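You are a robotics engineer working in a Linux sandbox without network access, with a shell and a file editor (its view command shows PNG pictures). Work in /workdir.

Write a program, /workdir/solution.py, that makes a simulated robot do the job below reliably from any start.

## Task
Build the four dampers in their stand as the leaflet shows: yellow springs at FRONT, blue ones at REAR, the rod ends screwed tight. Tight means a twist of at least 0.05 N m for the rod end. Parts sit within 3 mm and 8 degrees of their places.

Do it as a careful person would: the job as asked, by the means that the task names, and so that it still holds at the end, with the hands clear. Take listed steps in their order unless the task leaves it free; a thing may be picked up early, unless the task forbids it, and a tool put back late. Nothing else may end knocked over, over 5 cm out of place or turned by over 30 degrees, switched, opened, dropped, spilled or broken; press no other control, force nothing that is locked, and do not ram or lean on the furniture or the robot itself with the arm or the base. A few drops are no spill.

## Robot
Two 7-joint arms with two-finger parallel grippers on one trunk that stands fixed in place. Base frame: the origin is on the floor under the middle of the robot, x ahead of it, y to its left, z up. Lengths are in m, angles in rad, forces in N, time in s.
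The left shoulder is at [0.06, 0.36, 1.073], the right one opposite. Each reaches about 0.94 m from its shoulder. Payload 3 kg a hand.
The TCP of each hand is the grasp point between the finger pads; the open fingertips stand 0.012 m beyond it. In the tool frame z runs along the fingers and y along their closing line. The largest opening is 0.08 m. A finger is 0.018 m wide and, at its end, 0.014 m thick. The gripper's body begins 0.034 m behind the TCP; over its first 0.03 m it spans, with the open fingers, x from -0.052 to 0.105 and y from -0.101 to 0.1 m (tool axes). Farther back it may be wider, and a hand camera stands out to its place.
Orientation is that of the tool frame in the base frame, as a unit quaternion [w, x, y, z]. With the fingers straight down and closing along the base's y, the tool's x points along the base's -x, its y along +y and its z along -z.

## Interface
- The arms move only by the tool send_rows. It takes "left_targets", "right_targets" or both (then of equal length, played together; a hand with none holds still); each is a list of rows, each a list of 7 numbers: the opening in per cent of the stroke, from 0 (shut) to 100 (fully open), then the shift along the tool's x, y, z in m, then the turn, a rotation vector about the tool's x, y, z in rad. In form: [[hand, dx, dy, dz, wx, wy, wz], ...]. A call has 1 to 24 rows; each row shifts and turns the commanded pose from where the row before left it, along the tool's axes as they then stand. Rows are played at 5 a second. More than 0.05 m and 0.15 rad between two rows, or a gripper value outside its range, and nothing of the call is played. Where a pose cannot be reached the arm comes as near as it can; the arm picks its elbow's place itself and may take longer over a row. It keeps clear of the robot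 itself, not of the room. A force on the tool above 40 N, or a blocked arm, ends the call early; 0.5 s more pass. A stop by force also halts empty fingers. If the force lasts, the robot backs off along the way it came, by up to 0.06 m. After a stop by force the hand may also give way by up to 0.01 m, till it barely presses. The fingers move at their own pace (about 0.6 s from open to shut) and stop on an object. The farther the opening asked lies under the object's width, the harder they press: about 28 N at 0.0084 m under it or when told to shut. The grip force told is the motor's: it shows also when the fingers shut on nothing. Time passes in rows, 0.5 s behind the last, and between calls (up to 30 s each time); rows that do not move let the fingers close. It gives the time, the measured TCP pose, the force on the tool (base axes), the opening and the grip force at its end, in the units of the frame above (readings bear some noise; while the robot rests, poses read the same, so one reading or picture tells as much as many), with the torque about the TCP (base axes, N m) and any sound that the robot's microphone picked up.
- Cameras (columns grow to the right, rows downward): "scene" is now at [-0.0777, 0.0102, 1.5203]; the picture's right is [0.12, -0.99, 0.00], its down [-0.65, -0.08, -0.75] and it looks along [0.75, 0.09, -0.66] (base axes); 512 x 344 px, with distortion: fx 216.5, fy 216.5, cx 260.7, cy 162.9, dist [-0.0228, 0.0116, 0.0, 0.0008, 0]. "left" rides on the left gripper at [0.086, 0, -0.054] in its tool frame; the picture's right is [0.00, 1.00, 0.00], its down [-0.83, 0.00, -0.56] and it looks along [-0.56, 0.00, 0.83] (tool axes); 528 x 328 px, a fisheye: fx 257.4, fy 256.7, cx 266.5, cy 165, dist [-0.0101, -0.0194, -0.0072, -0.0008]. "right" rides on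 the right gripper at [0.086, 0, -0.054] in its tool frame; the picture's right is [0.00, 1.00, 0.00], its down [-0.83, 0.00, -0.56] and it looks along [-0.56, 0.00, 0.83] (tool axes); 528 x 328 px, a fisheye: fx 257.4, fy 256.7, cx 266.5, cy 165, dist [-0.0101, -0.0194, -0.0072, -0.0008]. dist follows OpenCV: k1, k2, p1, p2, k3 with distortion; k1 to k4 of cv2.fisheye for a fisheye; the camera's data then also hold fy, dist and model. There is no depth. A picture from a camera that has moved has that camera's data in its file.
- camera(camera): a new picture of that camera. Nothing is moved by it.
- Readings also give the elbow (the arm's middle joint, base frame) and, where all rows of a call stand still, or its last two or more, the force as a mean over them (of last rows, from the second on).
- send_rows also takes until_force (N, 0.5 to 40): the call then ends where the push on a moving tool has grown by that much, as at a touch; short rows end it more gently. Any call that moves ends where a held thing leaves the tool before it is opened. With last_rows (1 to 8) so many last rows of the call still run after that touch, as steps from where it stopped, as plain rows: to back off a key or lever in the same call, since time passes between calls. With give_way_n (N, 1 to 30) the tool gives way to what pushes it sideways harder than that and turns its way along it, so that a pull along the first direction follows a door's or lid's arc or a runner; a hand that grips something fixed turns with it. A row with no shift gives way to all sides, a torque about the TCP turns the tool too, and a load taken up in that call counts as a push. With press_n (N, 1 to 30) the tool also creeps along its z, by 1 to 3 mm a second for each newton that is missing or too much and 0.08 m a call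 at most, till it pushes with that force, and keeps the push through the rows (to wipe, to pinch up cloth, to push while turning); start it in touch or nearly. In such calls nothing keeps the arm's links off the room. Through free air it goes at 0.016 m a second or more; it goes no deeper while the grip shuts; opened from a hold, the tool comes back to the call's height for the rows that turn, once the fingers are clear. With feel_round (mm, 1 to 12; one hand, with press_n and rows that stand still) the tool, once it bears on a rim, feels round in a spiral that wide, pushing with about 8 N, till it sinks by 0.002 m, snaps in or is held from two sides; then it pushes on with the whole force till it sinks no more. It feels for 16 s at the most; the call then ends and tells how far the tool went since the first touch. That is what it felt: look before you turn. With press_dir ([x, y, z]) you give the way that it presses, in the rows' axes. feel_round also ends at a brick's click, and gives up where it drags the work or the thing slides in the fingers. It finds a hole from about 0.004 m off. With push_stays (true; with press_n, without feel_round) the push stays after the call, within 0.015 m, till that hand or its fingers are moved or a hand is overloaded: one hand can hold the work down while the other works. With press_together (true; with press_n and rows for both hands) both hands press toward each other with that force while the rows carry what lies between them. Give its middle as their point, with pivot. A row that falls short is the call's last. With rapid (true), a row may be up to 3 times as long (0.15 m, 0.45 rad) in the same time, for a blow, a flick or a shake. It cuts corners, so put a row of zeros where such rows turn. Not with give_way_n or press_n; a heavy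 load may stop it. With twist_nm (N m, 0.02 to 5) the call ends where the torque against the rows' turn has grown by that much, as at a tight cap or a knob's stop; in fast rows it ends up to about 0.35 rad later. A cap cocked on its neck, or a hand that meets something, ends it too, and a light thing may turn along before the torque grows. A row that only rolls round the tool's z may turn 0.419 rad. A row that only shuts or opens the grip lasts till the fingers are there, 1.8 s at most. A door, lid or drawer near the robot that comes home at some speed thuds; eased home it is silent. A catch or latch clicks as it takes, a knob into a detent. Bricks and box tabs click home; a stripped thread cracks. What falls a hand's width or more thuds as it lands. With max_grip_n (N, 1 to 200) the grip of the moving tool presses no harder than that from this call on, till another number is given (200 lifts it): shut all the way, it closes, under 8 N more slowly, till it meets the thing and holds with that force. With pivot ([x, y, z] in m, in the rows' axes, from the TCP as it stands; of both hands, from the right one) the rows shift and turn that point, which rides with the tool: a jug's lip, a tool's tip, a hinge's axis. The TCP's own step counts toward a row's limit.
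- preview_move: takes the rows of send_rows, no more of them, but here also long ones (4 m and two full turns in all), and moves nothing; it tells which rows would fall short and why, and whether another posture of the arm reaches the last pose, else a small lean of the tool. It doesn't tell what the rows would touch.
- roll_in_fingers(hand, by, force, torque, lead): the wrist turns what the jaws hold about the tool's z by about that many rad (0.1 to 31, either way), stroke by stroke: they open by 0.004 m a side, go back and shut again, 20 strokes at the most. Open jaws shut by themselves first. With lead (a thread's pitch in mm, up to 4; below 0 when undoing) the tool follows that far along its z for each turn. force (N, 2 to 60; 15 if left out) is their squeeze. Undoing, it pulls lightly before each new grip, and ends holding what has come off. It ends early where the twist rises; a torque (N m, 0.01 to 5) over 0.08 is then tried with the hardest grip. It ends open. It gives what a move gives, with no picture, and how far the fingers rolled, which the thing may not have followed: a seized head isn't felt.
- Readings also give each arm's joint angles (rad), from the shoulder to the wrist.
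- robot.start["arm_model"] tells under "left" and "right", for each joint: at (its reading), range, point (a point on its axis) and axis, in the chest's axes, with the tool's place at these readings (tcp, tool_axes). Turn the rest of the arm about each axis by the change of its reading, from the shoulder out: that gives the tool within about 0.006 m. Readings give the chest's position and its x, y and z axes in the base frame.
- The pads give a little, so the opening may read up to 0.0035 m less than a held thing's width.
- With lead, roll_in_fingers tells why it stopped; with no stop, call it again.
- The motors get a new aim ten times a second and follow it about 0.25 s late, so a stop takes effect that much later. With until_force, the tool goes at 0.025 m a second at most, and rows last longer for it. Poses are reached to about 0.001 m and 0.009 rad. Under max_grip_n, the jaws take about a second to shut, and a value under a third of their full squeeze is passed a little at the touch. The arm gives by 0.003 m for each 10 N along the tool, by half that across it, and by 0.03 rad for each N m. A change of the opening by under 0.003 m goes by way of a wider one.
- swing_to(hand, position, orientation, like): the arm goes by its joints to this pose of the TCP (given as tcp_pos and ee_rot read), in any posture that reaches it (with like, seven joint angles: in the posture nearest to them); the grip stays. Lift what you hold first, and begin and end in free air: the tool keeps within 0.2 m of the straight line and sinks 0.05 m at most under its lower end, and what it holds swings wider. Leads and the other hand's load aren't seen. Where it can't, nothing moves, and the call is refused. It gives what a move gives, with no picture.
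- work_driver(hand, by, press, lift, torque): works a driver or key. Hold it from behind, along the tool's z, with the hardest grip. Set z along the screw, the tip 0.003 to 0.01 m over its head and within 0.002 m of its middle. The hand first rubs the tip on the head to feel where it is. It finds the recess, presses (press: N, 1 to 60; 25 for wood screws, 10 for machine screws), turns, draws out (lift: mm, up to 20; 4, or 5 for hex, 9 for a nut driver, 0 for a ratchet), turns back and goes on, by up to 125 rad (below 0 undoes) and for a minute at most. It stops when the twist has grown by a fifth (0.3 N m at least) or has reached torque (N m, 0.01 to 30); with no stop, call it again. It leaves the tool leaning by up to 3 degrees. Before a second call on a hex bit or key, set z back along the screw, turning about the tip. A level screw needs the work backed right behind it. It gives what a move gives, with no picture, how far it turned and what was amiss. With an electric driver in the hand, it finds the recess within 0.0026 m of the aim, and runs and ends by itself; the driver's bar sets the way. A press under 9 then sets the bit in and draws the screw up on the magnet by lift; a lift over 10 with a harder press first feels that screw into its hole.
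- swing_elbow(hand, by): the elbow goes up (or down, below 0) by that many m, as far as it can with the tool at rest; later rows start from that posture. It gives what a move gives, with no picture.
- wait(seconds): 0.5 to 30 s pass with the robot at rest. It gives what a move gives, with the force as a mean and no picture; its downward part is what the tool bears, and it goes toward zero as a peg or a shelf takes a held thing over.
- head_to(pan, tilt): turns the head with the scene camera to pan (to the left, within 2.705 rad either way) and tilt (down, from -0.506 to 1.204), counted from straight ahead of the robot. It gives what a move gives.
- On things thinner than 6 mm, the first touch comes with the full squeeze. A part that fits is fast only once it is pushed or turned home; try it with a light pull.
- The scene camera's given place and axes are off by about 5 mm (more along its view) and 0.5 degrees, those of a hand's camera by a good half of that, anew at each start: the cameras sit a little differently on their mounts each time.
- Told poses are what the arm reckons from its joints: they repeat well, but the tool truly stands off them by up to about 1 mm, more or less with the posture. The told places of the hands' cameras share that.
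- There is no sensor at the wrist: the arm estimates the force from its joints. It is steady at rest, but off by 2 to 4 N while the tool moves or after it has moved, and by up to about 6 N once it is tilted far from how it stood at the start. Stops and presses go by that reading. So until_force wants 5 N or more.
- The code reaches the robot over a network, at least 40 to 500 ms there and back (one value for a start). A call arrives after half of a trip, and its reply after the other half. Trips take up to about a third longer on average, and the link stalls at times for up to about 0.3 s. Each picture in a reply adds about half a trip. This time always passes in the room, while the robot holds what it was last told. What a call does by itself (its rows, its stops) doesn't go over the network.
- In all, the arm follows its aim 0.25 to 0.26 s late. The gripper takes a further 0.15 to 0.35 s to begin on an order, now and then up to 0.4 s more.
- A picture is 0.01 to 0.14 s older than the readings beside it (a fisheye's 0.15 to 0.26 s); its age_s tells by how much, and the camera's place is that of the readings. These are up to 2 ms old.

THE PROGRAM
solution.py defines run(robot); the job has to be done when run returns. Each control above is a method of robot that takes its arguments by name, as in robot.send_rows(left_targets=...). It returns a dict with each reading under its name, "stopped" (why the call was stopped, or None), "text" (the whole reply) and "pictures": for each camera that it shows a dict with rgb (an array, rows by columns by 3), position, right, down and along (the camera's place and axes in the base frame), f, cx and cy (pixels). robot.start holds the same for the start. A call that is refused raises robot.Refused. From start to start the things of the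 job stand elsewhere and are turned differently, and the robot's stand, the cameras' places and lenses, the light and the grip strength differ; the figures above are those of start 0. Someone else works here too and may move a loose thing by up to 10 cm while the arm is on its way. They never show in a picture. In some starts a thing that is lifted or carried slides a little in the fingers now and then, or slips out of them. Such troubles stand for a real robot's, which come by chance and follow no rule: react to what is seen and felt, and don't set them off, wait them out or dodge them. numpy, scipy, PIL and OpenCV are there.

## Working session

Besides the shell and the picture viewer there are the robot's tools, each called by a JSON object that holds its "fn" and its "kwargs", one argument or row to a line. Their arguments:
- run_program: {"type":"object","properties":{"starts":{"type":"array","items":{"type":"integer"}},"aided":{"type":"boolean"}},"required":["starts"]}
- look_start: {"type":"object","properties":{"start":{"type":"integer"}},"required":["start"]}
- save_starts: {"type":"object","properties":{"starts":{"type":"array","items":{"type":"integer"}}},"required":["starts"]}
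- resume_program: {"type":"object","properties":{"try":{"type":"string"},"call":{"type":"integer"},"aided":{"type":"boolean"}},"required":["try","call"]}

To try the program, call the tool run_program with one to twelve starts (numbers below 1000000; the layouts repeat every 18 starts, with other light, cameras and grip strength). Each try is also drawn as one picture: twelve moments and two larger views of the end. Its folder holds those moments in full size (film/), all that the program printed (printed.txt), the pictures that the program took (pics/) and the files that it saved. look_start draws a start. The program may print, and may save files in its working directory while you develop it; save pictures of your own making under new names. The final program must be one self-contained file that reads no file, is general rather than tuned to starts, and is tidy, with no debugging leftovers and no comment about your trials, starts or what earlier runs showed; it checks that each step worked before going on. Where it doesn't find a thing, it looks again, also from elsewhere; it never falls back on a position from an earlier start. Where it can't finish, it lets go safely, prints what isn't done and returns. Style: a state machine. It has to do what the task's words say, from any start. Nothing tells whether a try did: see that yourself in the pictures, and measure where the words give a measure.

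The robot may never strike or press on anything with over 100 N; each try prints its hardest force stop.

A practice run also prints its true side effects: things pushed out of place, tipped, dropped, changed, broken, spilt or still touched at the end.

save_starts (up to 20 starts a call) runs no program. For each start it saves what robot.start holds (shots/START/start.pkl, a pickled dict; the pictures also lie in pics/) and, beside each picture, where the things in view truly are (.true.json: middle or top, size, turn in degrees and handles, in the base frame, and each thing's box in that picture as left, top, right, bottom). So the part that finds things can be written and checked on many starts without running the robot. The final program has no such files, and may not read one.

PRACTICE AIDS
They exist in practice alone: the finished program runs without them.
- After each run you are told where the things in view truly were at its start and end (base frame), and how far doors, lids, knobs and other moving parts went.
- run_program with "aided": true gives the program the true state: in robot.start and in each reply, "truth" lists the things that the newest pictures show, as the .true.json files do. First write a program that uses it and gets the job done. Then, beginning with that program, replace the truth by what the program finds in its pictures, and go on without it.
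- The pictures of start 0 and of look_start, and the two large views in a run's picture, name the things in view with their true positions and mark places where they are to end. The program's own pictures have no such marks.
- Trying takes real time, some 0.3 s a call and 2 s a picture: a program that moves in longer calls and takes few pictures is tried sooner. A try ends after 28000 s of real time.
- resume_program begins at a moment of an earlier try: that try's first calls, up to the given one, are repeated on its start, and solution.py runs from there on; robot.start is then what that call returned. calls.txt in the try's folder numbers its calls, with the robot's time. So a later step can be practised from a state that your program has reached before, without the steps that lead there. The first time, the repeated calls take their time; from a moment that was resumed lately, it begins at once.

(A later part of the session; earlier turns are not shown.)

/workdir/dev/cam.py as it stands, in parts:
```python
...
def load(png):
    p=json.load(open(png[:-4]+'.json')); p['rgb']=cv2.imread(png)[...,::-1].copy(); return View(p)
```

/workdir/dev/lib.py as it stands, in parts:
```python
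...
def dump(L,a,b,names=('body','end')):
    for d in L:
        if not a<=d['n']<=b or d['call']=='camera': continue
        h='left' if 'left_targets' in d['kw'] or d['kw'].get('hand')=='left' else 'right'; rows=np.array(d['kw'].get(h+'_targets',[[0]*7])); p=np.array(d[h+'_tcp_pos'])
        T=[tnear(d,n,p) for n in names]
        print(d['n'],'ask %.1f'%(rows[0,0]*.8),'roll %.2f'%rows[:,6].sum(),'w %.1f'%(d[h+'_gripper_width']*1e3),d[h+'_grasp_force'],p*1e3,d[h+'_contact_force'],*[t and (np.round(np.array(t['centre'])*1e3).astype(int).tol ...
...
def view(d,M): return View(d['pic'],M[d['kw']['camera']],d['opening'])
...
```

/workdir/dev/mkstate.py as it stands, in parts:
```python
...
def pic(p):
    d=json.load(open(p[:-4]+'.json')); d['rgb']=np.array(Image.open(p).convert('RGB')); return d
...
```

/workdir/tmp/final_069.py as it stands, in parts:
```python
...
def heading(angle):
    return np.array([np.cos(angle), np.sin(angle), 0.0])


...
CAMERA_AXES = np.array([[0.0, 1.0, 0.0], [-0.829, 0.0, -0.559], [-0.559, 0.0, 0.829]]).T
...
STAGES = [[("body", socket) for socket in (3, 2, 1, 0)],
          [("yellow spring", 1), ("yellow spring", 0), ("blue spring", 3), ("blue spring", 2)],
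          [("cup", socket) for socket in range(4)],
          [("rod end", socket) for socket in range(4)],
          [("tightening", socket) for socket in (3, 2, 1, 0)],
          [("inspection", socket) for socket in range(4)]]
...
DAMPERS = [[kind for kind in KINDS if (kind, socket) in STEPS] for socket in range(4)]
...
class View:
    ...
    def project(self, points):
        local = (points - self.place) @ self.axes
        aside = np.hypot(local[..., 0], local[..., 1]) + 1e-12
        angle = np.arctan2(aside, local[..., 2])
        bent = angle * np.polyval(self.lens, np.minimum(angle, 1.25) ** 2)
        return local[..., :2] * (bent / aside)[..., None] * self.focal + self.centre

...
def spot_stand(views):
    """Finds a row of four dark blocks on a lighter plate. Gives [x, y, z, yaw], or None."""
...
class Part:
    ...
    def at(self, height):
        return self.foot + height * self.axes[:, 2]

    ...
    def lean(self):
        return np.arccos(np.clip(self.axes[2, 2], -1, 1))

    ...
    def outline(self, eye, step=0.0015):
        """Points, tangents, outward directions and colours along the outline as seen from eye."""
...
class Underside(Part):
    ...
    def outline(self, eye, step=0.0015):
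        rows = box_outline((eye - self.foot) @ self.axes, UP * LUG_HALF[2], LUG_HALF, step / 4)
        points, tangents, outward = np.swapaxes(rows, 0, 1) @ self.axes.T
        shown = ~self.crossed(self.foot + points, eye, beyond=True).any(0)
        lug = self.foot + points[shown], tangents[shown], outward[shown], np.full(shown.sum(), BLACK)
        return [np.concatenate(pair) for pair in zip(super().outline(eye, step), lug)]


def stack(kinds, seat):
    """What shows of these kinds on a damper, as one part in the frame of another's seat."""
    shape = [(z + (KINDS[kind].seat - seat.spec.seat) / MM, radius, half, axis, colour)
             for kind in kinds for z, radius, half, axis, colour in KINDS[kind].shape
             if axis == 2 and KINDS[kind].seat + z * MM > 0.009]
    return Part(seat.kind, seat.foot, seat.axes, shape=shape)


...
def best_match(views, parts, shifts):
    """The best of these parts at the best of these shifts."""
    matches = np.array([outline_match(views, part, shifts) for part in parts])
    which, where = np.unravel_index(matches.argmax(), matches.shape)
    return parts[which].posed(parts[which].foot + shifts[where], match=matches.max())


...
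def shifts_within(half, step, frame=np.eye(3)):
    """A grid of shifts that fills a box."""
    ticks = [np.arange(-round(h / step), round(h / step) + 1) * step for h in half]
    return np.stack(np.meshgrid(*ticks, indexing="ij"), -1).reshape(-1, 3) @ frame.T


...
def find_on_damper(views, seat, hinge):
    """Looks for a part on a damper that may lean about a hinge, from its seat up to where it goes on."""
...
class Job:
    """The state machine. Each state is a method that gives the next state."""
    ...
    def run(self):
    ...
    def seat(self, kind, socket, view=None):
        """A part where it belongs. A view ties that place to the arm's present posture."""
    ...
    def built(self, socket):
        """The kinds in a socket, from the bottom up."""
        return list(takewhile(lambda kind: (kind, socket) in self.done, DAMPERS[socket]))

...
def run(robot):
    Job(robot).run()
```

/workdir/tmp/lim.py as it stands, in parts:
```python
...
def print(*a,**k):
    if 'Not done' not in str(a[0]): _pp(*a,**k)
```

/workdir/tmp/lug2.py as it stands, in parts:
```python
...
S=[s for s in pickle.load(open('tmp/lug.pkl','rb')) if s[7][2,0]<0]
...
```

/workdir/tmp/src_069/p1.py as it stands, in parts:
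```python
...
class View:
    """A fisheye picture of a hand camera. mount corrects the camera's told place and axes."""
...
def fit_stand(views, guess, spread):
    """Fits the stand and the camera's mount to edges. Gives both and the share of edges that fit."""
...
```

```bash
cd /workdir && P=runs/069_start131/pics; python3 mont.py tmp/m.png 3 1 0 $P/620_right.png $P/622_right.png $P/624_right.png $P/629_right.png $P/642_right.png $P/657_right.png && cat src/p2.py | sed -n 1,299p
```

```text
# ---------------------------------------------------------------- the parts

class Part:
    """A part of some kind with its foot at a place. Its z runs from foot to top, its y across the flats."""

    def __init__(self, kind, foot=np.zeros(3), axes=np.eye(3), **changes):
        self.kind, self.foot, self.axes, self.match = kind, foot, axes, 0.0
        self.spec = KINDS[kind]._replace(**changes)
        self.shape = np.array(self.spec.shape) * [MM, MM, MM, 1, 1]
        self.length = max(z + (half if axis == 2 else radius) for z, radius, half, axis, _ in self.shape)

    def posed(self, foot, axes=None, match=None):
        """The same part elsewhere."""
        part = copy(self)
        part.foot, part.axes, part.match = foot, self.axes if axes is None else axes, match or self.match
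        return part

    def turned(self, rotation, height=0.0):
        """The same part, turned about the point at this height on its axis."""
        return self.posed(self.at(height) - height * rotation @ self.axes[:, 2], rotation @ self.axes)

    def hull(self, margin=0.0):
        """Points all over the part."""
        ring = np.array([heading(angle) for angle in middles(0, 2 * np.pi, 8)]) @ self.axes.T
        return np.concatenate([self.at(z + rise) + (radius + margin) * ring for z, radius, half, axis, _ in self.shape
                               for rise in np.linspace(-1, 1, 2 + int(half / 0.004)) * (half if axis == 2 else radius)])

    def at(self, height):
        return self.foot + height * self.axes[:, 2]

    def clear(self, share=1.0):
        """Whether the pictures show it well enough for a find, or to a share of that."""
        return self.match > share * self.spec.match

    def confirmed(self):
        """Whether the pictures show it well enough for a part that is expected there."""
        return self.clear(0.62)

    def lean(self):
        return np.arccos(np.clip(self.axes[2, 2], -1, 1))

    def stands(self):
        return self.lean() < 0.8

    def lies(self):
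        return 0.8 <= self.lean() < 2.4

    def bearing(self):
        """Where the top of a lying part points."""
        return np.arctan2(self.axes[1, 2], self.axes[0, 2])

    def spins(self, count, sweep=2 * np.pi):
        """The part at count turns about its own axis."""
        return [self.turned(turn(self.axes[:, 2] * sweep * k / count)) for k in range(count)]

    def yaw(self):
        return np.arctan2(self.axes[1, 0], self.axes[0, 0])

    def crossed(self, points, eye, beyond=False):
        """For each cylinder, whether it meets the lines of sight before the points, or beyond them."""
        start, ray = (points - self.foot) @ self.axes, (eye - points) @ self.axes * (-1 if beyond else 1) + 1e-12
        hits = []
        for z, radius, half, axis, _ in self.shape:
            axis, place = int(axis), start - z * UP
            flat, course = np.delete(place, axis, 1), np.delete(ray, axis, 1)
            speed = (course ** 2).sum(1)
            nearest = -(flat * course).sum(1) / speed
            chord = np.sqrt(np.maximum(nearest ** 2 - ((flat ** 2).sum(1) - radius ** 2) / speed, 0))
            middle, span = -place[:, axis] / ray[:, axis], np.abs(half / ray[:, axis])
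            hits.append(np.maximum(np.maximum(nearest - chord, middle - span), 0)
                        < np.minimum(nearest + chord, middle + span))
        return np.array(hits)

    def outline(self, eye, step=0.0015):
        """Points, tangents, outward directions and colours along the outline as seen from eye."""
        pieces = []
        for z, radius, half, axis, colour in self.shape:
            centre, along = self.at(z), self.axes[:, int(axis)]
            height = (eye - centre) @ along
            toward = eye - centre - height * along
            graze = np.arccos(min(radius / np.linalg.norm(toward), 1))
            plane = unit(np.array([toward, np.cross(along, toward)]))
            for sign in (-1, 1):
                rise = middles(-half, half, 2 * half / step)[:, None] * along
                out = np.array([np.cos(graze), sign * np.sin(graze)]) @ plane
                pieces.append(np.broadcast_arrays(centre + radius * out + rise, along, out, colour))
                far = sign * height > half and colour != WHITE_WALL
                arc = (graze, 2 * np.pi - graze) if far else (-graze, graze)
                angles = middles(*arc, (arc[1] - arc[0]) * radius / step)
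                out = np.c_[np.cos(angles), np.sin(angles)] @ plane
                pieces.append(np.broadcast_arrays(centre + radius * out + sign * half * along,
                                                  np.cross(along, out), out + sign * along, colour))
        points, tangents, outward, colours = np.concatenate(pieces, 1)
        beside = points + 0.0003 * outward
        alike = (self.shape[:, 4:] == colours[:, 0]) & (colours[:, 0] != WHITE_WALL)
        shown = ~(self.crossed(beside, eye) | self.crossed(beside, eye, beyond=True) & alike).any(0)
        return points[shown], tangents[shown], outward[shown], colours[shown, 0].astype(int)


class Underside(Part):
    """A body as seen from below, where the square foot of its lug stands out against the room."""

    def __init__(self, body):
        super().__init__("body", body.foot, body.axes, shape=KINDS["body"].shape[0:3:2])

    def outline(self, eye, step=0.0015):
        rows = box_outline((eye - self.foot) @ self.axes, UP * LUG_HALF[2], LUG_HALF, step / 4)
        points, tangents, outward = np.swapaxes(rows, 0, 1) @ self.axes.T
        shown = ~self.crossed(self.foot + points, eye, beyond=True).any(0)
        lug = self.foot + points[shown], tangents[shown], outward[shown], np.full(shown.sum(), BLACK)
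        return [np.concatenate(pair) for pair in zip(super().outline(eye, step), lug)]


def stack(kinds, seat):
    """What shows of these kinds on a damper, as one part in the frame of another's seat."""
    shape = [(z + (KINDS[kind].seat - seat.spec.seat) / MM, radius, half, axis, colour)
             for kind in kinds for z, radius, half, axis, colour in KINDS[kind].shape
             if axis == 2 and KINDS[kind].seat + z * MM > 0.009]
    return Part(seat.kind, seat.foot, seat.axes, shape=shape)


def whole_damper(spring):
    """A body that carries all its parts. It is taken up by its spring and put in by its cup."""
    shape = KINDS["body"].shape[:3] + stack([spring, "cup", "rod end"], Part("body")).spec.shape
    return Part("body", shape=shape, grip=0.09, jaws=KINDS[spring].jaws, fallen=(1.57, 1.4, 1.72))


def outline_match(views, part, shifts):
    """For each shift of the part, how much of its outline the views show, from 0 to 1."""
    total, seen = np.zeros(len(shifts)), 0.0
    for view in views:
        points, tangents, outward, colours = part.outline(view.place, 0.0025)
        pixel, normal = view.edge_pixels(points, tangents, outward)
        middle = part.at(part.length / 2)
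        pixels = pixel[:, None] + view.project(middle + shifts) - view.project(middle)
        inner, outer = (view.sample(pixels + side * normal[:, None], colours) for side in (-1.8, 1.8))
        coils = np.isin(colours, (YELLOW, BLUE))
        for side in (inner, outer) if coils.any() else ():
            side[coils] = cv2.dilate(side[coils], np.ones((3, 1)))
        contrast = np.tanh((inner - outer) / 0.15)
        contrast[colours == METAL] **= 2
        shown = view.sees(points)
        total += shown @ contrast / len(points)
        seen += shown.mean()
    return total / max(seen, min(0.6 * len(views), 1.5))


def best_match(views, parts, shifts):
    """The best of these parts at the best of these shifts."""
    matches = np.array([outline_match(views, part, shifts) for part in parts])
    which, where = np.unravel_index(matches.argmax(), matches.shape)
    return parts[which].posed(parts[which].foot + shifts[where], match=matches.max())


def fit_part(views, part, spread, frame=np.eye(3), pivot=0.0):
    """Fits a part to edges. spread says how far it may shift and turn in frame, about a height on its axis."""
    centre = part.at(pivot)

    def moved(x, points):
        return centre + frame @ x[:3] + (points - centre) @ turn(frame @ x[3:]).T

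    def misses(x):
        return np.concatenate([((view.project(moved(x, points)) - pixel) * normal).sum(1) * weight
                               for view, points, pixel, normal, weight in edges]) / 2

    x, found = np.zeros(6), part
    for reach in (4, 3, 2, 1.5):
        edges = []
        for view in views:
            outline = found.outline(view.place)
            points = part.foot + (outline[0] - found.foot) @ found.axes @ part.axes.T
            edges.append((view, points, *view.find_edges(*outline, reach)))
        x = improve(misses, x, np.zeros(6), np.maximum(spread, 1e-6), reach / 8)
        found = part.posed(moved(x, part.foot), turn(frame @ x[3:]) @ part.axes)
    found.match = outline_match(views, found, np.zeros((1, 3)))[0]
    return found


def shifts_within(half, step, frame=np.eye(3)):
    """A grid of shifts that fills a box."""
    ticks = [np.arange(-round(h / step), round(h / step) + 1) * step for h in half]
    return np.stack(np.meshgrid(*ticks, indexing="ij"), -1).reshape(-1, 3) @ frame.T


def resting_poses(sample, floor, leans):
    """The ways in which a part like the sample can rest on a level floor with these leans."""
    poses = []
    for lean in leans:
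        part = sample.posed(np.zeros(3), turn([lean, 0, 0]))
        if lean:
            part.foot[2] = -part.hull()[:, 2].min()
        yaws = middles(0, 2 * np.pi, 16 + 330 * part.length if part.lies() else 3 if part.kind == "rod end" else 1)
        poses += [part.posed(part.foot + UP * floor, turn(UP * yaw) @ part.axes) for yaw in yaws]
    return poses


def spot_parts(views, poses, centre, half):
    """Searches a patch of table for parts that rest like one of the poses. Gives them, the clearest first."""
    height, radius, _, _, colour = poses[0].shape[0]
    grid = table_grid(np.r_[centre[:2], poses[0].at(height)[2]], half, GRID_STEP)
    strength = cv2.dilate(blobs(views, grid, int(colour), max(2 * radius, 0.013)), np.ones((TILE, TILE)))
    tiles = (slice(TILE // 2, None, TILE),) * 2
    found = []
    for spot in grid[tiles][strength[tiles] > 0.15]:
        guesses = [pose.posed(pose.foot + (spot - pose.at(height)) * [1, 1, 0]) for pose in poses]
        guess = best_match(views, guesses, shifts_within(np.array([1, 1, 0]) * TILE * GRID_STEP / 2, 0.0013))
        if guess.confirmed():
            found.append(fit_part(views, guess, np.array([0.003, 0.003, 0.0007, 0.005, 0.005, 0.3]), pivot=height))
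    found.sort(key=lambda part: -part.match)
    return [part for k, part in enumerate(found)
            if all(np.linalg.norm(part.at(height) - other.at(height)) > 0.02 for other in found[:k])]


def measure_stray(views, guess):
    """Measures a part that was spotted outside its tray, from closer views."""
    middle = guess.length / 2
    tips = (-0.3, -0.15, 0, 0.15, 0.3) if guess.lies() else (0,)
    poses = [guess.turned(turn(UP * yaw) @ turn(guess.axes[:, 0] * tip), middle)
             for yaw in np.arange(-0.3, 0.31, 0.1) for tip in tips]
    poses += [pose.turned(turn(UP * np.pi), middle) for pose in poses]
    part = best_match(views, poses, shifts_within((0.008, 0.008, 0.007), 0.001) + UP * 0.003)
    tip = 0.1 if guess.lies() else 0.005
    part = fit_part(views, part, np.array([0.002, 0.002, 0.002, tip, tip, 0.1]), pivot=middle)
    return best_match(views, part.spins(18, np.pi), np.zeros((1, 3)))


def find_again(view, part):
    """Looks for a part where it has been seen, and else near there."""
    spread = np.array([0.002, 0.002, 0.0002, 0.002, 0.002, 0.05 * part.lies()])
    for reach in (0.0015, 0.006):
        found = best_match([view], [part], shifts_within((reach, reach, 0), 0.0005))
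        found = fit_part([view], found, spread, pivot=part.length / 2)
        if found.clear(1.1):
            break
    return found


def find_in_fingers(view, part, frame, pivot):
    """Looks for a held part: as it was gripped, else slid down, else also tipped about the grip."""
    shifts, slides = shifts_within((0, 0.001, 0.001), 0.0005, frame), np.arange(-0.004, 0.025, 0.002)
    tips = np.arange(-6, 7) * 0.05 if part.length > 0.03 else [0]
    slides = slides[slides < part.length - pivot + 0.011]
    found, best = part, best_match([view], [part], shifts).match
    for angles, margin in (([0], 0.06), (tips, 0.1)):
        poses = [part.turned(turn(frame[:, 1] * angle), pivot) for angle in angles]
        other = best_match([view], [pose.posed(pose.at(-slide)) for pose in poses for slide in slides], shifts)
        if other.match > best + margin:
            found, best = other, other.match
    spread = np.array([0.0004, 0.0005, 0.0003 if found is part else 0.002, 0.01, 0.0005 / max(pivot, 0.01), 0.0])
    return fit_part([view], found, spread, frame, pivot)


def rose_with_hand(before, after, part):
    """Whether a part has kept its place in the picture rather than on the bench, while the hand rose."""
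    points = part.hull()[:, None] + shifts_within((0.003, 0.003, 0), 0.0015)
    first, stayed, followed = (view.sample(view.project(spots), WHITE) for view, spots in
                               ((before, points), (after, points), (after, points + after.place - before.place)))
    return np.abs(followed - first).mean() < np.abs(stayed - first).mean()


def measure_lug(view, body):
    """Gives a body turned about its axis as a view from below shows its lug."""
    found = Underside(body)
    for half in ((0.003, 0.006, 0.003), (0.002, 0.002, 0.002)):
        found = best_match([view], found.spins(24, np.pi), shifts_within(half, 0.0005))
        found = fit_part([view], found, np.array([0.001, 0.001, 0.001, 0.03, 0.03, 0.3]), body.axes)
    seen = found.axes[:, 0] @ body.axes
    return body.turned(turn(body.axes[:, 2] * np.arctan2(seen[1], seen[0])))


def find_on_damper(views, seat, hinge):
    """Looks for a part on a damper that may lean about a hinge, from its seat up to where it goes on."""
    entry, middle = seat.spec.entry, seat.length / 2
    poses = [pose.turned(turn(lean), hinge[2] - seat.foot[2]) for lean in shifts_within((0.49, 0.49, 0), 0.07)
             for pose in seat.spins(3 if seat.kind == "rod end" else 1, np.pi) if np.linalg.norm(lean) < 0.5]
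    part = best_match(views, poses, shifts_within((0.0036, 0.0036, entry / 2 + 0.005), 0.0012) + UP * entry / 2)
    return fit_part(views, part, np.array([0.002, 0.002, 0.002, 0.03, 0.03, 0.1]), pivot=middle)


def tray_row(parts, pegs):
    """Those of the parts that stand in one row of a tray, turned along it; a lone body is turned like its peg."""
    parts = [part for part in parts if part.clear(0.8)]
    rows = [parts[:1]]
    for first, last in combinations(parts, 2):
        step = TRAY_PITCH * unit(last.foot - first.foot)
        count = round(np.linalg.norm(last.foot - first.foot) / TRAY_PITCH)
        if count <= 3:
            rows.append([part for k in range(count + 1) for part in parts
                         if np.linalg.norm(part.foot - first.foot - k * step) < 0.006])
    # Two clear parts vouch for fainter ones in their row.
    rows = [[part for part in row if part.clear() or sum(other.clear() for other in row) > 1] for row in rows]
    row = max(rows, key=lambda members: sum(part.match ** 3 for part in members))
    if len(row) < 2:
        return [part.posed(part.foot, peg.axes) for part, peg in product(row, pegs)
                if part.kind == "body" and np.linalg.norm(part.foot - peg.foot) < 0.01][:1] or row
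    along = row[-1].foot - row[0].foot
    return [part.posed(part.foot, turn(UP * np.arctan2(along[1], along[0]))) for part in row]
```

View /workdir/tmp/m.png

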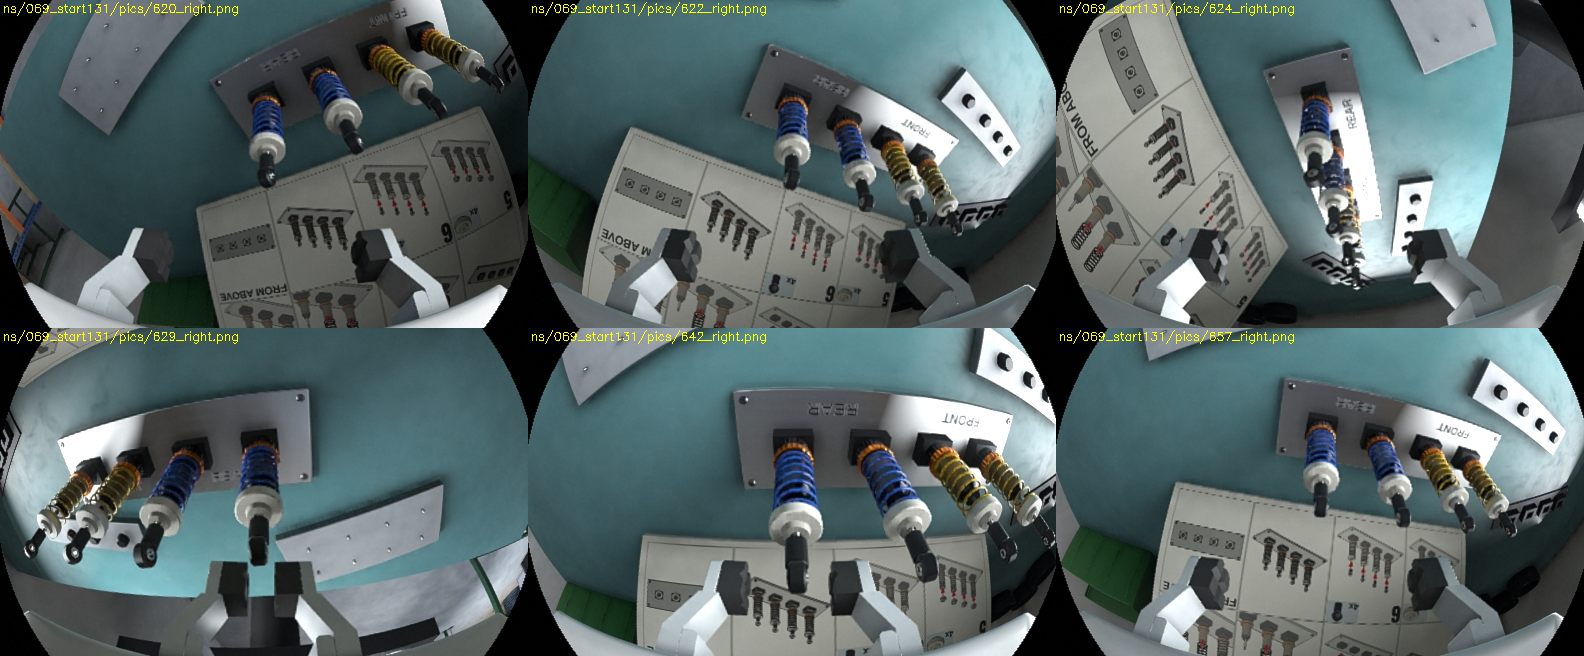

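```bash
cd /workdir && cat src/p1.py && cat > dev/cal69.py <<'E'
import sys,glob,pickle,numpy as np
sys.path[:0]=['/workdir/dev','/workdir/tmp']
from mkstate import pic,num
import final_069 as S
from multiprocessing import Pool
np.set_printoptions(suppress=True,linewidth=200)
def f(run):
    o=[]
    for hand in ('right','left'):
        L=sorted(glob.glob(f'runs/{run}/pics/*_{hand}.png'),key=num)[1:]
        V=[S.View(pic(p),np.zeros(6),0.08) for p in L[:8]]
        st,m,sh=S.fit_stand(V[3:8],np.array([.765,.035,.76,0]),S.STAND_AND_MOUNT)
        o.append('%s st %s m %s %s sh %.2f'%(hand[0],np.round((st-[.765,.035,.76,0])*1e3,1),np.round(m[:3]*1e3,1),np.round(m[3:]*1e3),sh))
    return run[-3:]+' '+' | '.join(o)
if __name__=='__main__':
    with Pool(6) as p: print('\n'.join(p.map(f,['069_start%d'%k for k in range(124,136) if k not in (130,133)])))
E
nproc; python3 dev/cal69.py
```

```text
# ---------------------------------------------------------------- pictures

def colour_maps(image):
    """For each of the parts' colours, a picture of how much each pixel is like it."""
    light = image.mean(-1) / (image.mean() + 10)
    red, green, blue = np.moveaxis(image / (image.sum(-1, keepdims=True) + 30), -1, 0)
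    tints = (red - green - 0.05, green - blue - np.abs(red - green) - 0.03, blue - green - 0.06)
    return [-light, light, *(np.clip(6 * tint, 0, 1) for tint in tints), light, light]


class View:
    """A fisheye picture of a hand camera. mount corrects the camera's told place and axes."""

    def __init__(self, picture, mount, opening):
        self.image = cv2.GaussianBlur(np.asarray(picture["rgb"], np.float32), (0, 0), 0.6)
        left, _, right = np.linalg.svd(np.array([picture[k] for k in ("right", "down", "along")]).T)
        self.told_axes = left @ right
        self.told_place = np.array(picture["position"], float)
        self.focal = np.array([picture["f"], picture["fy"]])
        self.centre = np.array([picture["cx"], picture["cy"]])
        self.lens = np.r_[np.array(picture["dist"])[::-1], 1.0]
        self.opening = opening
        self.remount(mount)
        self.maps = colour_maps(self.image)
        self.hidden = np.zeros(self.image.shape[:2], np.uint8)

    def remount(self, mount):
        self.mount = mount
        self.place = self.told_place + self.told_axes @ mount[:3]
        self.axes = self.told_axes @ turn(mount[3:])

    def project(self, points):
        local = (points - self.place) @ self.axes
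        aside = np.hypot(local[..., 0], local[..., 1]) + 1e-12
        angle = np.arctan2(aside, local[..., 2])
        bent = angle * np.polyval(self.lens, np.minimum(angle, 1.25) ** 2)
        return local[..., :2] * (bent / aside)[..., None] * self.focal + self.centre

    def hide(self, points):
        """Blinds the view to the patch that these points cover."""
        cv2.fillConvexPoly(self.hidden, cv2.convexHull(self.project(points).round().astype(np.int32)), 1)

    def sees(self, points):
        """Whether the points are in the picture, and neither hidden nor behind a finger."""
        pixel = self.project(points)
        size = np.array(self.image.shape[1::-1])
        framed = ((pixel > 3) & (pixel < size - 4)).all(-1)
        framed &= self.hidden.T[tuple(np.moveaxis(np.clip(pixel + 0.5, 0, size - 1).astype(int), -1, 0))] == 0
        framed &= np.linalg.norm((pixel - self.centre) / self.focal, axis=-1) < 0.98
        ray = (points - self.place) @ self.told_axes @ CAMERA_AXES.T
        eye = CAMERA_PLACE + CAMERA_AXES @ self.told_axes.T @ (self.place - self.told_place)
        for face in (0.0095, -0.0095):
            share = (face - eye[0]) / np.minimum(ray[..., 0], -1e-6)
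            across = np.abs(eye[1] + share * ray[..., 1]) - self.opening / 2
            depth = eye[2] + share * ray[..., 2]
            framed &= ~((share < 1) & (depth < 0.014) & (across > -0.001)
                        & (across < 0.017 + np.maximum(-depth, 0)))
        return framed

    def sample(self, pixels, colours, method=cv2.INTER_LINEAR):
        """The colour maps at an array of pixels; colours is one colour, or one for each row."""
        colours = np.broadcast_to(colours, len(pixels))
        values = np.zeros(pixels.shape[:2], np.float32)
        for colour in np.unique(colours):
            values[colours == colour] = cv2.remap(self.maps[colour], pixels[colours == colour].astype(np.float32),
                                                  None, method, borderMode=cv2.BORDER_REPLICATE)
        return values

    def edge_pixels(self, points, tangents, outward):
        """Where edge points lie in the picture, and the outward normals there."""
        pixel = self.project(points)
        along = self.project(points + 1e-4 * tangents) - pixel
        normal = unit(np.c_[-along[:, 1], along[:, 0]])
        normal[((self.project(points + 1e-4 * outward) - pixel) * normal).sum(1) < 0] *= -1
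        return pixel, normal

    def find_edges(self, points, tangents, outward, colours, reach):
        """Looks across the expected edges for the end of their colours. Gives pixels, normals and weights."""
        pixel, normal = self.edge_pixels(points, tangents, outward)
        offsets = np.arange(-reach - 1, reach + 1.01, 0.25)
        line = self.sample(pixel[:, None] + offsets[:, None] * normal[:, None], colours, cv2.INTER_CUBIC)
        coils = np.isin(colours, (YELLOW, BLUE))  # the gaps between a spring's coils are filled
        line[coils] = np.maximum.accumulate(cv2.dilate(line * coils[:, None], np.ones((5, 1)))[coils, ::-1], 1)[:, ::-1]
        slope = line[:, :-4] - line[:, 4:]
        slope[colours == METAL] = np.abs(slope[colours == METAL])
        before, middle, after = slope[:, :-2], slope[:, 1:-1], slope[:, 2:]
        peaks = middle * ((middle >= before) & (middle >= after))
        best = np.arange(len(pixel)), peaks.argmax(1)
        bend = np.minimum(before[best] - 2 * middle[best] + after[best], -1e-9)
        shift = offsets[3:-3][best[1]] + np.clip((before[best] - after[best]) / bend / 8, -0.25, 0.25)
        weight = self.sees(points) * (peaks[best] > 0.025) * np.minimum(peaks[best] / 0.1, 1)
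        return pixel + shift[:, None] * normal, normal, weight


def improve(misses, guess, prior, spread, tolerance):
    """Robust least squares on misses(x), in pixels, with a normal prior on x."""
    for _ in range(2):
        now = misses(guess)
        slopes = np.array([(misses(guess + step) - now) / 1e-5 for step in 1e-5 * np.eye(len(guess))]).T
        change = np.zeros(len(guess))
        for _ in range(6):
            weight = 4 / (1 + ((now + slopes @ change) / tolerance) ** 2)
            change = np.linalg.solve(slopes.T * weight @ slopes + np.diag(spread ** -2.0),
                                     (prior - guess) / spread ** 2 - slopes.T @ (weight * now))
        guess = guess + change
    return guess


def table_grid(centre, half, step):
    xs, ys = (np.arange(c - h, c + h + step / 2, step) for c, h in zip(centre, half))
    return np.stack(np.meshgrid(xs, ys, [centre[2]], indexing="ij"), -1)[:, :, 0]


def blobs(views, grid, colour, size):
    """Where on a level grid the views agree on a patch of this colour, about size wide."""
    cells = round(size / GRID_STEP) | 1
    around = cv2.getStructuringElement(cv2.MORPH_ELLIPSE, (2 * cells + 1,) * 2)
    total, count = np.zeros(grid.shape[:2], np.float32), np.zeros(grid.shape[:2], np.float32)
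    for view in views:
        likeness = cv2.blur(view.sample(view.project(grid), colour), (2, 2))
        seen = cv2.erode(view.sees(grid).astype(np.uint8), np.ones((cells, cells)))
        standing_out = np.minimum(cv2.morphologyEx(likeness, cv2.MORPH_TOPHAT, around) / 0.4, 1)
        total += seen * cv2.GaussianBlur(standing_out, (0, 0), cells / 3)
        count += seen
    return total / np.maximum(count, 1.3)


# ---------------------------------------------------------------- the stand

def spot_stand(views):
    """Finds a row of four dark blocks on a lighter plate. Gives [x, y, z, yaw], or None."""
    grid = table_grid(BENCH_MIDDLE + UP * (STAND_HEIGHT - 0.004), BENCH_HALF, GRID_STEP)
    dark = blobs(views, grid, BLACK, 0.022)
    best, found = 0.2, None
    for yaw in np.arange(-0.8, 0.801, 0.02):
        row = np.array([cv2.warpAffine(dark, np.c_[np.eye(2), k * SOCKET_PITCH / GRID_STEP * heading(-yaw)[:2]],
                                       dark.shape[::-1]) for k in np.arange(-2, 2.1, 0.5)])
        score = (row[1::2] - np.maximum(row[:-1:2], row[2::2])).min(0)
        if score.max() > best:
            best = score.max()
            found = np.r_[grid.reshape(-1, 3)[score.argmax(), :2], BENCH_MIDDLE[2] + STAND_HEIGHT, yaw]
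    return found


def box_outline(eye, centre, half, step, flat=False):
    """Rows of point, tangent and outward direction along a box's outline as seen from eye."""
    rows = []
    for axis, (a, b) in enumerate(((1, 2), (0, 2), (0, 1))):
        for sign_a, sign_b in ((-1, -1), (-1, 1), (1, -1), (1, 1)):
            faces = sign_a * (eye - centre)[a] > half[a], sign_b * (eye - centre)[b] > half[b]
            if faces[0] == faces[1] or flat and not (b == 2 and faces[1]):
                continue
            out = sign_a * np.eye(3)[a] + sign_b * np.eye(3)[b]
            for share in np.linspace(-0.8, 0.8, max(2, int(2 * half[axis] / step))):
                rows.append([centre + (out + share * np.eye(3)[axis]) * half, np.eye(3)[axis], out])
    return rows


def fit_stand(views, guess, spread):
    """Fits the stand and the camera's mount to edges. Gives both and the share of edges that fit."""
    views = [copy(view) for view in views]
    prior = np.r_[guess, views[0].mount, np.zeros(6 * len(views))]
    reaches = (12, 9, 6, 4, 2, 1.5) if spread[0] > 0.005 else (4, 2, 1.5)
    spread = np.r_[spread, np.tile(np.array(spread[4:]) / 10, len(views))]

    def placed(x, k, points):
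        views[k].remount(x[4:10] + x[10 + 6 * k:16 + 6 * k])
        return points @ turn(UP * x[3]).T + x[:3]

    def misses(x):
        return np.concatenate([((views[k].project(placed(x, k, points)) - pixel) * normal).sum(1) * weight
                               for k, (points, pixel, normal, weight) in enumerate(edges)])

    x = prior
    for reach in reaches:
        edges, expected = [], 0
        for k, view in enumerate(views):
            axes = turn(UP * x[3])
            eye = (view.place - x[:3]) @ axes
            blocks = [row for j in range(4) for row in box_outline(
                eye, np.array([0, (1.5 - j) * SOCKET_PITCH, -BLOCK_HALF[2]]), BLOCK_HALF, 0.003)]
            plate = box_outline(eye, -UP * (2 * BLOCK_HALF[2] + PLATE_HALF[2]), PLATE_HALF, 0.006, flat=True)
            points, tangents, outward = np.swapaxes(blocks + plate, 0, 1)
            pixel, normal, weight = view.find_edges(placed(x, k, points), tangents @ axes.T, outward @ axes.T,
                                                    np.array([BLACK] * len(blocks) + [METAL] * len(plate)), reach)
            edges.append([values[weight > 0] for values in (points, pixel, normal, weight)])
            expected += view.sees(placed(x, k, points)).sum()
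        x = improve(misses, x, prior, spread, reach / 5)
    fitting = np.abs(misses(x)) < 0.6 * np.concatenate([edge[3] for edge in edges])
    return x[:4], x[4:10], fitting.sum() / max(expected, 1)


2
124 r st [-0.1 -0.5  0.1  0.8] m [-0.4  0.8 -2.4] [-3.  3.  3.] sh 0.97 | l st [-0.1 -1.2  0.1  1.8] m [ 2.6 -1.9  3.5] [-4. -3. -0.] sh 0.94
125 r st [-0.4 -0.4  0.1 -0.2] m [ 0.2  1.  -7.3] [-1.  1.  5.] sh 0.85 | l st [ 0.2 -0.2 -0.   0.2] m [ 1.3 -2.4  0.5] [-2.  2.  4.] sh 0.85
126 r st [-0.3  0.   0.1 -2.2] m [ 1.7 -0.2 -0.3] [-4. -2. -1.] sh 0.85 | l st [-0.6 -0.9  0.  -3.2] m [ 0.9  2.3 -1.8] [-6.  4.  2.] sh 0.79
127 r st [ 0.8 -0.2  0.2 -0.8] m [ 3.4 -1.6  3.9] [ 5.  0. -3.] sh 0.80 | l st [ 0.8  1.  -0.  -2. ] m [ 2.1 -1.6 -2.6] [-1.  2. -4.] sh 0.78
128 r st [ 0.8 -0.9  0.1 -0.4] m [ 0.7 -3.5 -1.7] [-7.  3. -1.] sh 0.93 | l st [ 0.7 -0.6  0.1  2.4] m [-1.5 -2.5  1.8] [-0.  3.  3.] sh 0.95
129 r st [-0.1  0.2  0.1  3.7] m [ 0.2  0.7 -2.5] [ 1.  7. -2.] sh 0.98 | l st [-0.6  0.1 -0.  -0.5] m [ 0.5 -1.6  2.3] [-4. -9.  5.] sh 0.98
131 r st [ 0.7 -0.9  0.   1.1] m [2.3 1.2 0.1] [-6.  1.  1.] sh 0.86 | l st [ 0.1  0.2  0.  -1.7] m [ 0.8 -1.7  4.3] [-1. -2. -5.] sh 0.80
132 r st [0.8 1.7 0.  1. ] m [-0.9  1.2 -1.3] [-5.  1.  2.] sh 0.81 | l st [-0.6  0.5 -0.   0.2] m [ 1.1 -0.4  1.9] [-9.  2.  1.] sh 0.80
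134 r st [-0.5  0.1  0.1 -5.9] m [-1.   3.3  1.2] [-2. -1. -5.] sh 0.89 | l st [-0.3 -0.2  0.1  1.6] m [0.9 1.6 4.5] [-2.  5.  0.] sh 0.88
135 r st [-0.  -1.   0.2  1.6] m [-3.3 -2.7 -4.3] [-2.  7.  1.] sh 0.95 | l st [-0.6 -1.3  0.   1.7] m [1.1 0.7 1.5] [-1.  2. -0.] sh 0.93
```

```bash
cd /workdir && cat > dev/rep.py <<'E'
# offline replay helpers
import sys,glob,pickle,os,importlib,numpy as np,cv2
sys.path[:0]=['/workdir/dev','/workdir/tmp','/workdir']
from mkstate import pic,num,calls
np.set_printoptions(suppress=True,linewidth=200)
def P(run,n): return glob.glob(f'/workdir/runs/{run}/pics/{n:03d}_*.png')[0]
def cal(run,S,cache=True):
    f=f'/workdir/runs/{run}/cal.pkl'
    if cache and os.path.exists(f): return pickle.load(open(f,'rb'))
    st,mo={}, {}
    for hand in ('right','left'):
        L=sorted(glob.glob(f'/workdir/runs/{run}/pics/*_{hand}.png'),key=num)[1:]
        V=[S.View(pic(p),np.zeros(6),0.08) for p in L[:30]]
        def tcp(v): return v.told_place-v.told_axes@S.CAMERA_AXES.T@S.CAMERA_PLACE
        near=[abs(tcp(v)[2]-0.895)<0.004 and abs(tcp(v)[1]-0.035)<0.1 for v in V]
        k=[k for k in range(25) if all(near[k:k+5]) and not near[k+5]][0]
        j=max(i for i in range(k) if tcp(V[i])[2]>0.97)
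        g=S.spot_stand(V[j-2:j+1])
        G=[g+np.r_[i*S.SOCKET_PITCH*S.heading(g[3]+np.pi/2),0] for i in range(-3,4)]+list(st.values())
        st[hand],mo[hand],sh=max((S.fit_stand(V[k:k+5],x,S.STAND_AND_MOUNT) for x in G),key=lambda r:r[2])
    if cache: pickle.dump((st,mo),open(f,'wb'))
    return st,mo
def job(run,S,hand):
    st,mo=cal(run,S); j=S.Job.__new__(S.Job); j.stand=st; j.done=set(sum(S.STAGES[:4],[])); j.stock=[]; j.pegs=[]
    j.arm=type('A',(),{'hand':hand})(); j.V=lambda n,w=0.08:S.View(pic(P(run,n)),mo[hand],w)
    return j
def draw(view,parts,mid,r=70,z=4):
    c=view.project(mid).round().astype(int); im=cv2.copyMakeBorder(view.image.astype(np.uint8),r,r,r,r,0)[c[1]:c[1]+2*r,c[0]:c[0]+2*r]
    im=cv2.resize(im,None,fx=z,fy=z,interpolation=cv2.INTER_CUBIC)
    for p,col in zip(parts,[(255,0,0),(0,255,0),(255,0,255)]):
        for q in view.project(p.outline(view.place)[0]): cv2.circle(im,tuple(((q-c+r+0.5)*z).astype(int).tolist()),1,col,-1)
    return im[:,:,::-1]
E
cat > tmp/a.py <<'E'
import sys; sys.path.insert(0,'dev')
from rep import *
import final_069 as S
run='069_start131'; print(cal(run,S)); j=job(run,S,'right'); j.step=('tightening',3)
v=j.V(629,0.0112); seat=j.seat('rod end',3,v); print(seat.foot,j.seat('rod end',3).foot)
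d=S.stack(j.built(3),seat)
for h in (0.0015,0.004):
    f=S.best_match([v],[d],S.shifts_within((h,h,0),0.0005)); print(f.match,(f.foot-d.foot)*1e3)
ims=[draw(v,[d,f],d.at(-0.02),90,3)]
hinge=j.seat('body',3).at(0.0055)
for ns in ((635,637,639),(655,657,659),(675,677,679)):
    V=[j.V(n) for n in ns]
    for k in S.DAMPERS[3][1:]:
        s=j.seat(k,3); p=S.find_on_damper(V,s,hinge); print(ns[0],k,'%.2f'%p.match,np.round((p.at(p.length/2)-s.at(s.length/2))*1e3,1),'%.2f'%p.lean())
ims+=[draw(v,[s,p],s.at(0),45,6) for v in V[:2]]
cv2.imwrite('tmp/m.png',np.hstack(ims))
E
python3 tmp/a.py
```

```text
({'right': array([0.76267661, 0.033016  , 0.75995537, 0.00124648]), 'left': array([ 0.76513262,  0.03517616,  0.76002408, -0.00130074])}, {'right': array([-0.00015513, -0.00057456, -0.00135031, -0.00623073,  0.00297241,  0.00119754]), 'left': array([ 0.00071382, -0.00168857,  0.00425601, -0.00088859, -0.00160637, -0.00519959])})
[ 0.76278131 -0.05098393  0.84295537] [ 0.76278131 -0.05098393  0.84295537]
0.054923996329307556 [ 1.  -1.5  0. ]
0.6750727295875549 [4.  2.5 0. ]
635 blue spring 0.56 [ 4.5 -1.3 -3.2] 0.04
635 cup 0.40 [-8.8  2.4 15.2] 0.14
635 rod end 0.74 [ 5.3 -1.8 -5.5] 0.07
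655 blue spring 0.67 [ 3.  -1.  -2.9] 0.01
655 cup 0.73 [ 3.6 -0.7 -2.9] 0.00
655 rod end 0.81 [ 4.4 -1.  -3.6] 0.08
675 blue spring 0.67 [ 3.9 -0.7 -2.9] 0.01
675 cup 0.75 [ 4.1 -0.5 -2.9] 0.06
675 rod end 0.78 [ 5.3 -0.9 -3.6] 0.08
```

View /workdir/tmp/m.png

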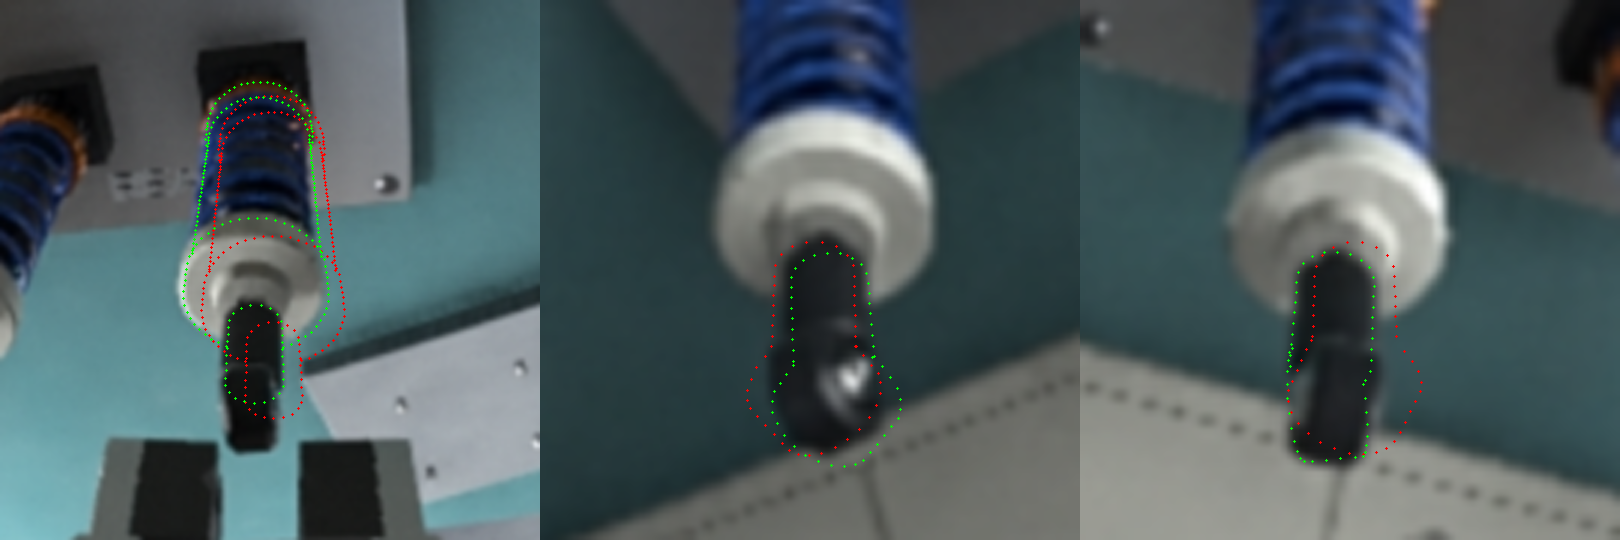

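```bash
cd /workdir && cat > dev/calviews.py <<'E'
import sys; sys.path.insert(0,'/workdir/dev')
from rep import *
import json
import final_069 as S0
def calpics(run,hand):
    L=sorted(glob.glob(f'/workdir/runs/{run}/pics/*_{hand}.png'),key=num)[1:32]
    def tcp(p):
        d=json.load(open(p[:-4]+'.json')); return np.array(d['position'])-np.array([d['right'],d['down'],d['along']]).T@S0.CAMERA_AXES.T@S0.CAMERA_PLACE
    T=[tcp(p) for p in L]
    near=[abs(t[2]-0.895)<0.004 and abs(t[1]-0.035)<0.1 for t in T]
    k=[k for k in range(25) if all(near[k:k+5]) and not near[k+5]][0]
    j=max(i for i in range(k) if T[i][2]>0.97)
    return L[j-2:j+1],L[k:k+5]
RUNS=sorted(os.path.basename(r) for p in ('057','062','069') for r in glob.glob(f'/workdir/runs/{p}_*'))
E
cat > tmp/a.py <<'E'
import sys; sys.path.insert(0,'dev')
from calviews import *
import final_069 as S,time
from multiprocessing import Pool
def f(run):
    o=[]; st={}
    for hand in ('right','left'):
        A,B=calpics(run,hand); A,B=[[S.View(pic(p),np.zeros(6),0.08) for p in X] for X in (A,B)]
        g=S.spot_stand(A); T=np.array([.765,.035,.76,0])
        G=min([g+np.r_[i*S.SOCKET_PITCH*S.heading(g[3]+np.pi/2),0] for i in range(-3,4)],key=lambda x:np.linalg.norm((x-T)[:2]))
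        t=time.time()
        a=max((S.fit_stand(B,x,S.STAND_AND_MOUNT) for x in [G]+list(st.values())),key=lambda r:r[2]); st[hand]=a[0]
        b=S.fit_stand(B,T,S.STAND_AND_MOUNT); c=S.fit_stand(B,a[0],S.STAND_AND_MOUNT)
        if np.linalg.norm((a[0]-b[0])[:2])>0.0004: o.append('%s %s g%s run %s %.2f | ideal %s %.2f | again %s %.2f'%(run,hand[0],np.round((G-T)*1e3)[[0,1,3]],*[y for r in (a,b,c) for y in (np.round((r[0]-T)*1e3,1)[[0,1,3]],r[2])]))
    return o
if __name__=='__main__':
    with Pool(2) as p: print('\n'.join(sum(p.map(f,RUNS),[])))
E
time python3 tmp/a.py
```

```text
062_start113 r g[-11. -16.   0.] run [-2.8 -3.6  0. ] 0.55 | ideal [-0.2 -0.8  0.1] 0.90 | again [-0.2 -0.8 -0.1] 0.89
069_start131 r g[-13. -12.  20.] run [-2.3 -2.   1.2] 0.56 | ideal [ 0.7 -0.9  1.1] 0.86 | again [ 0.7 -0.9  1. ] 0.86
069_start132 r g[-15.  -6.   0.] run [0.2 1.5 1.5] 0.72 | ideal [0.8 1.7 1. ] 0.81 | again [0.8 1.7 0.9] 0.81
069_start134 r g[-13.  -6.   0.] run [-1.  -0.2 -5.3] 0.78 | ideal [-0.5  0.1 -5.9] 0.89 | again [-0.5  0.  -6.3] 0.89
real	2m9.015s
user	4m11.576s
sys	0m1.744s
```

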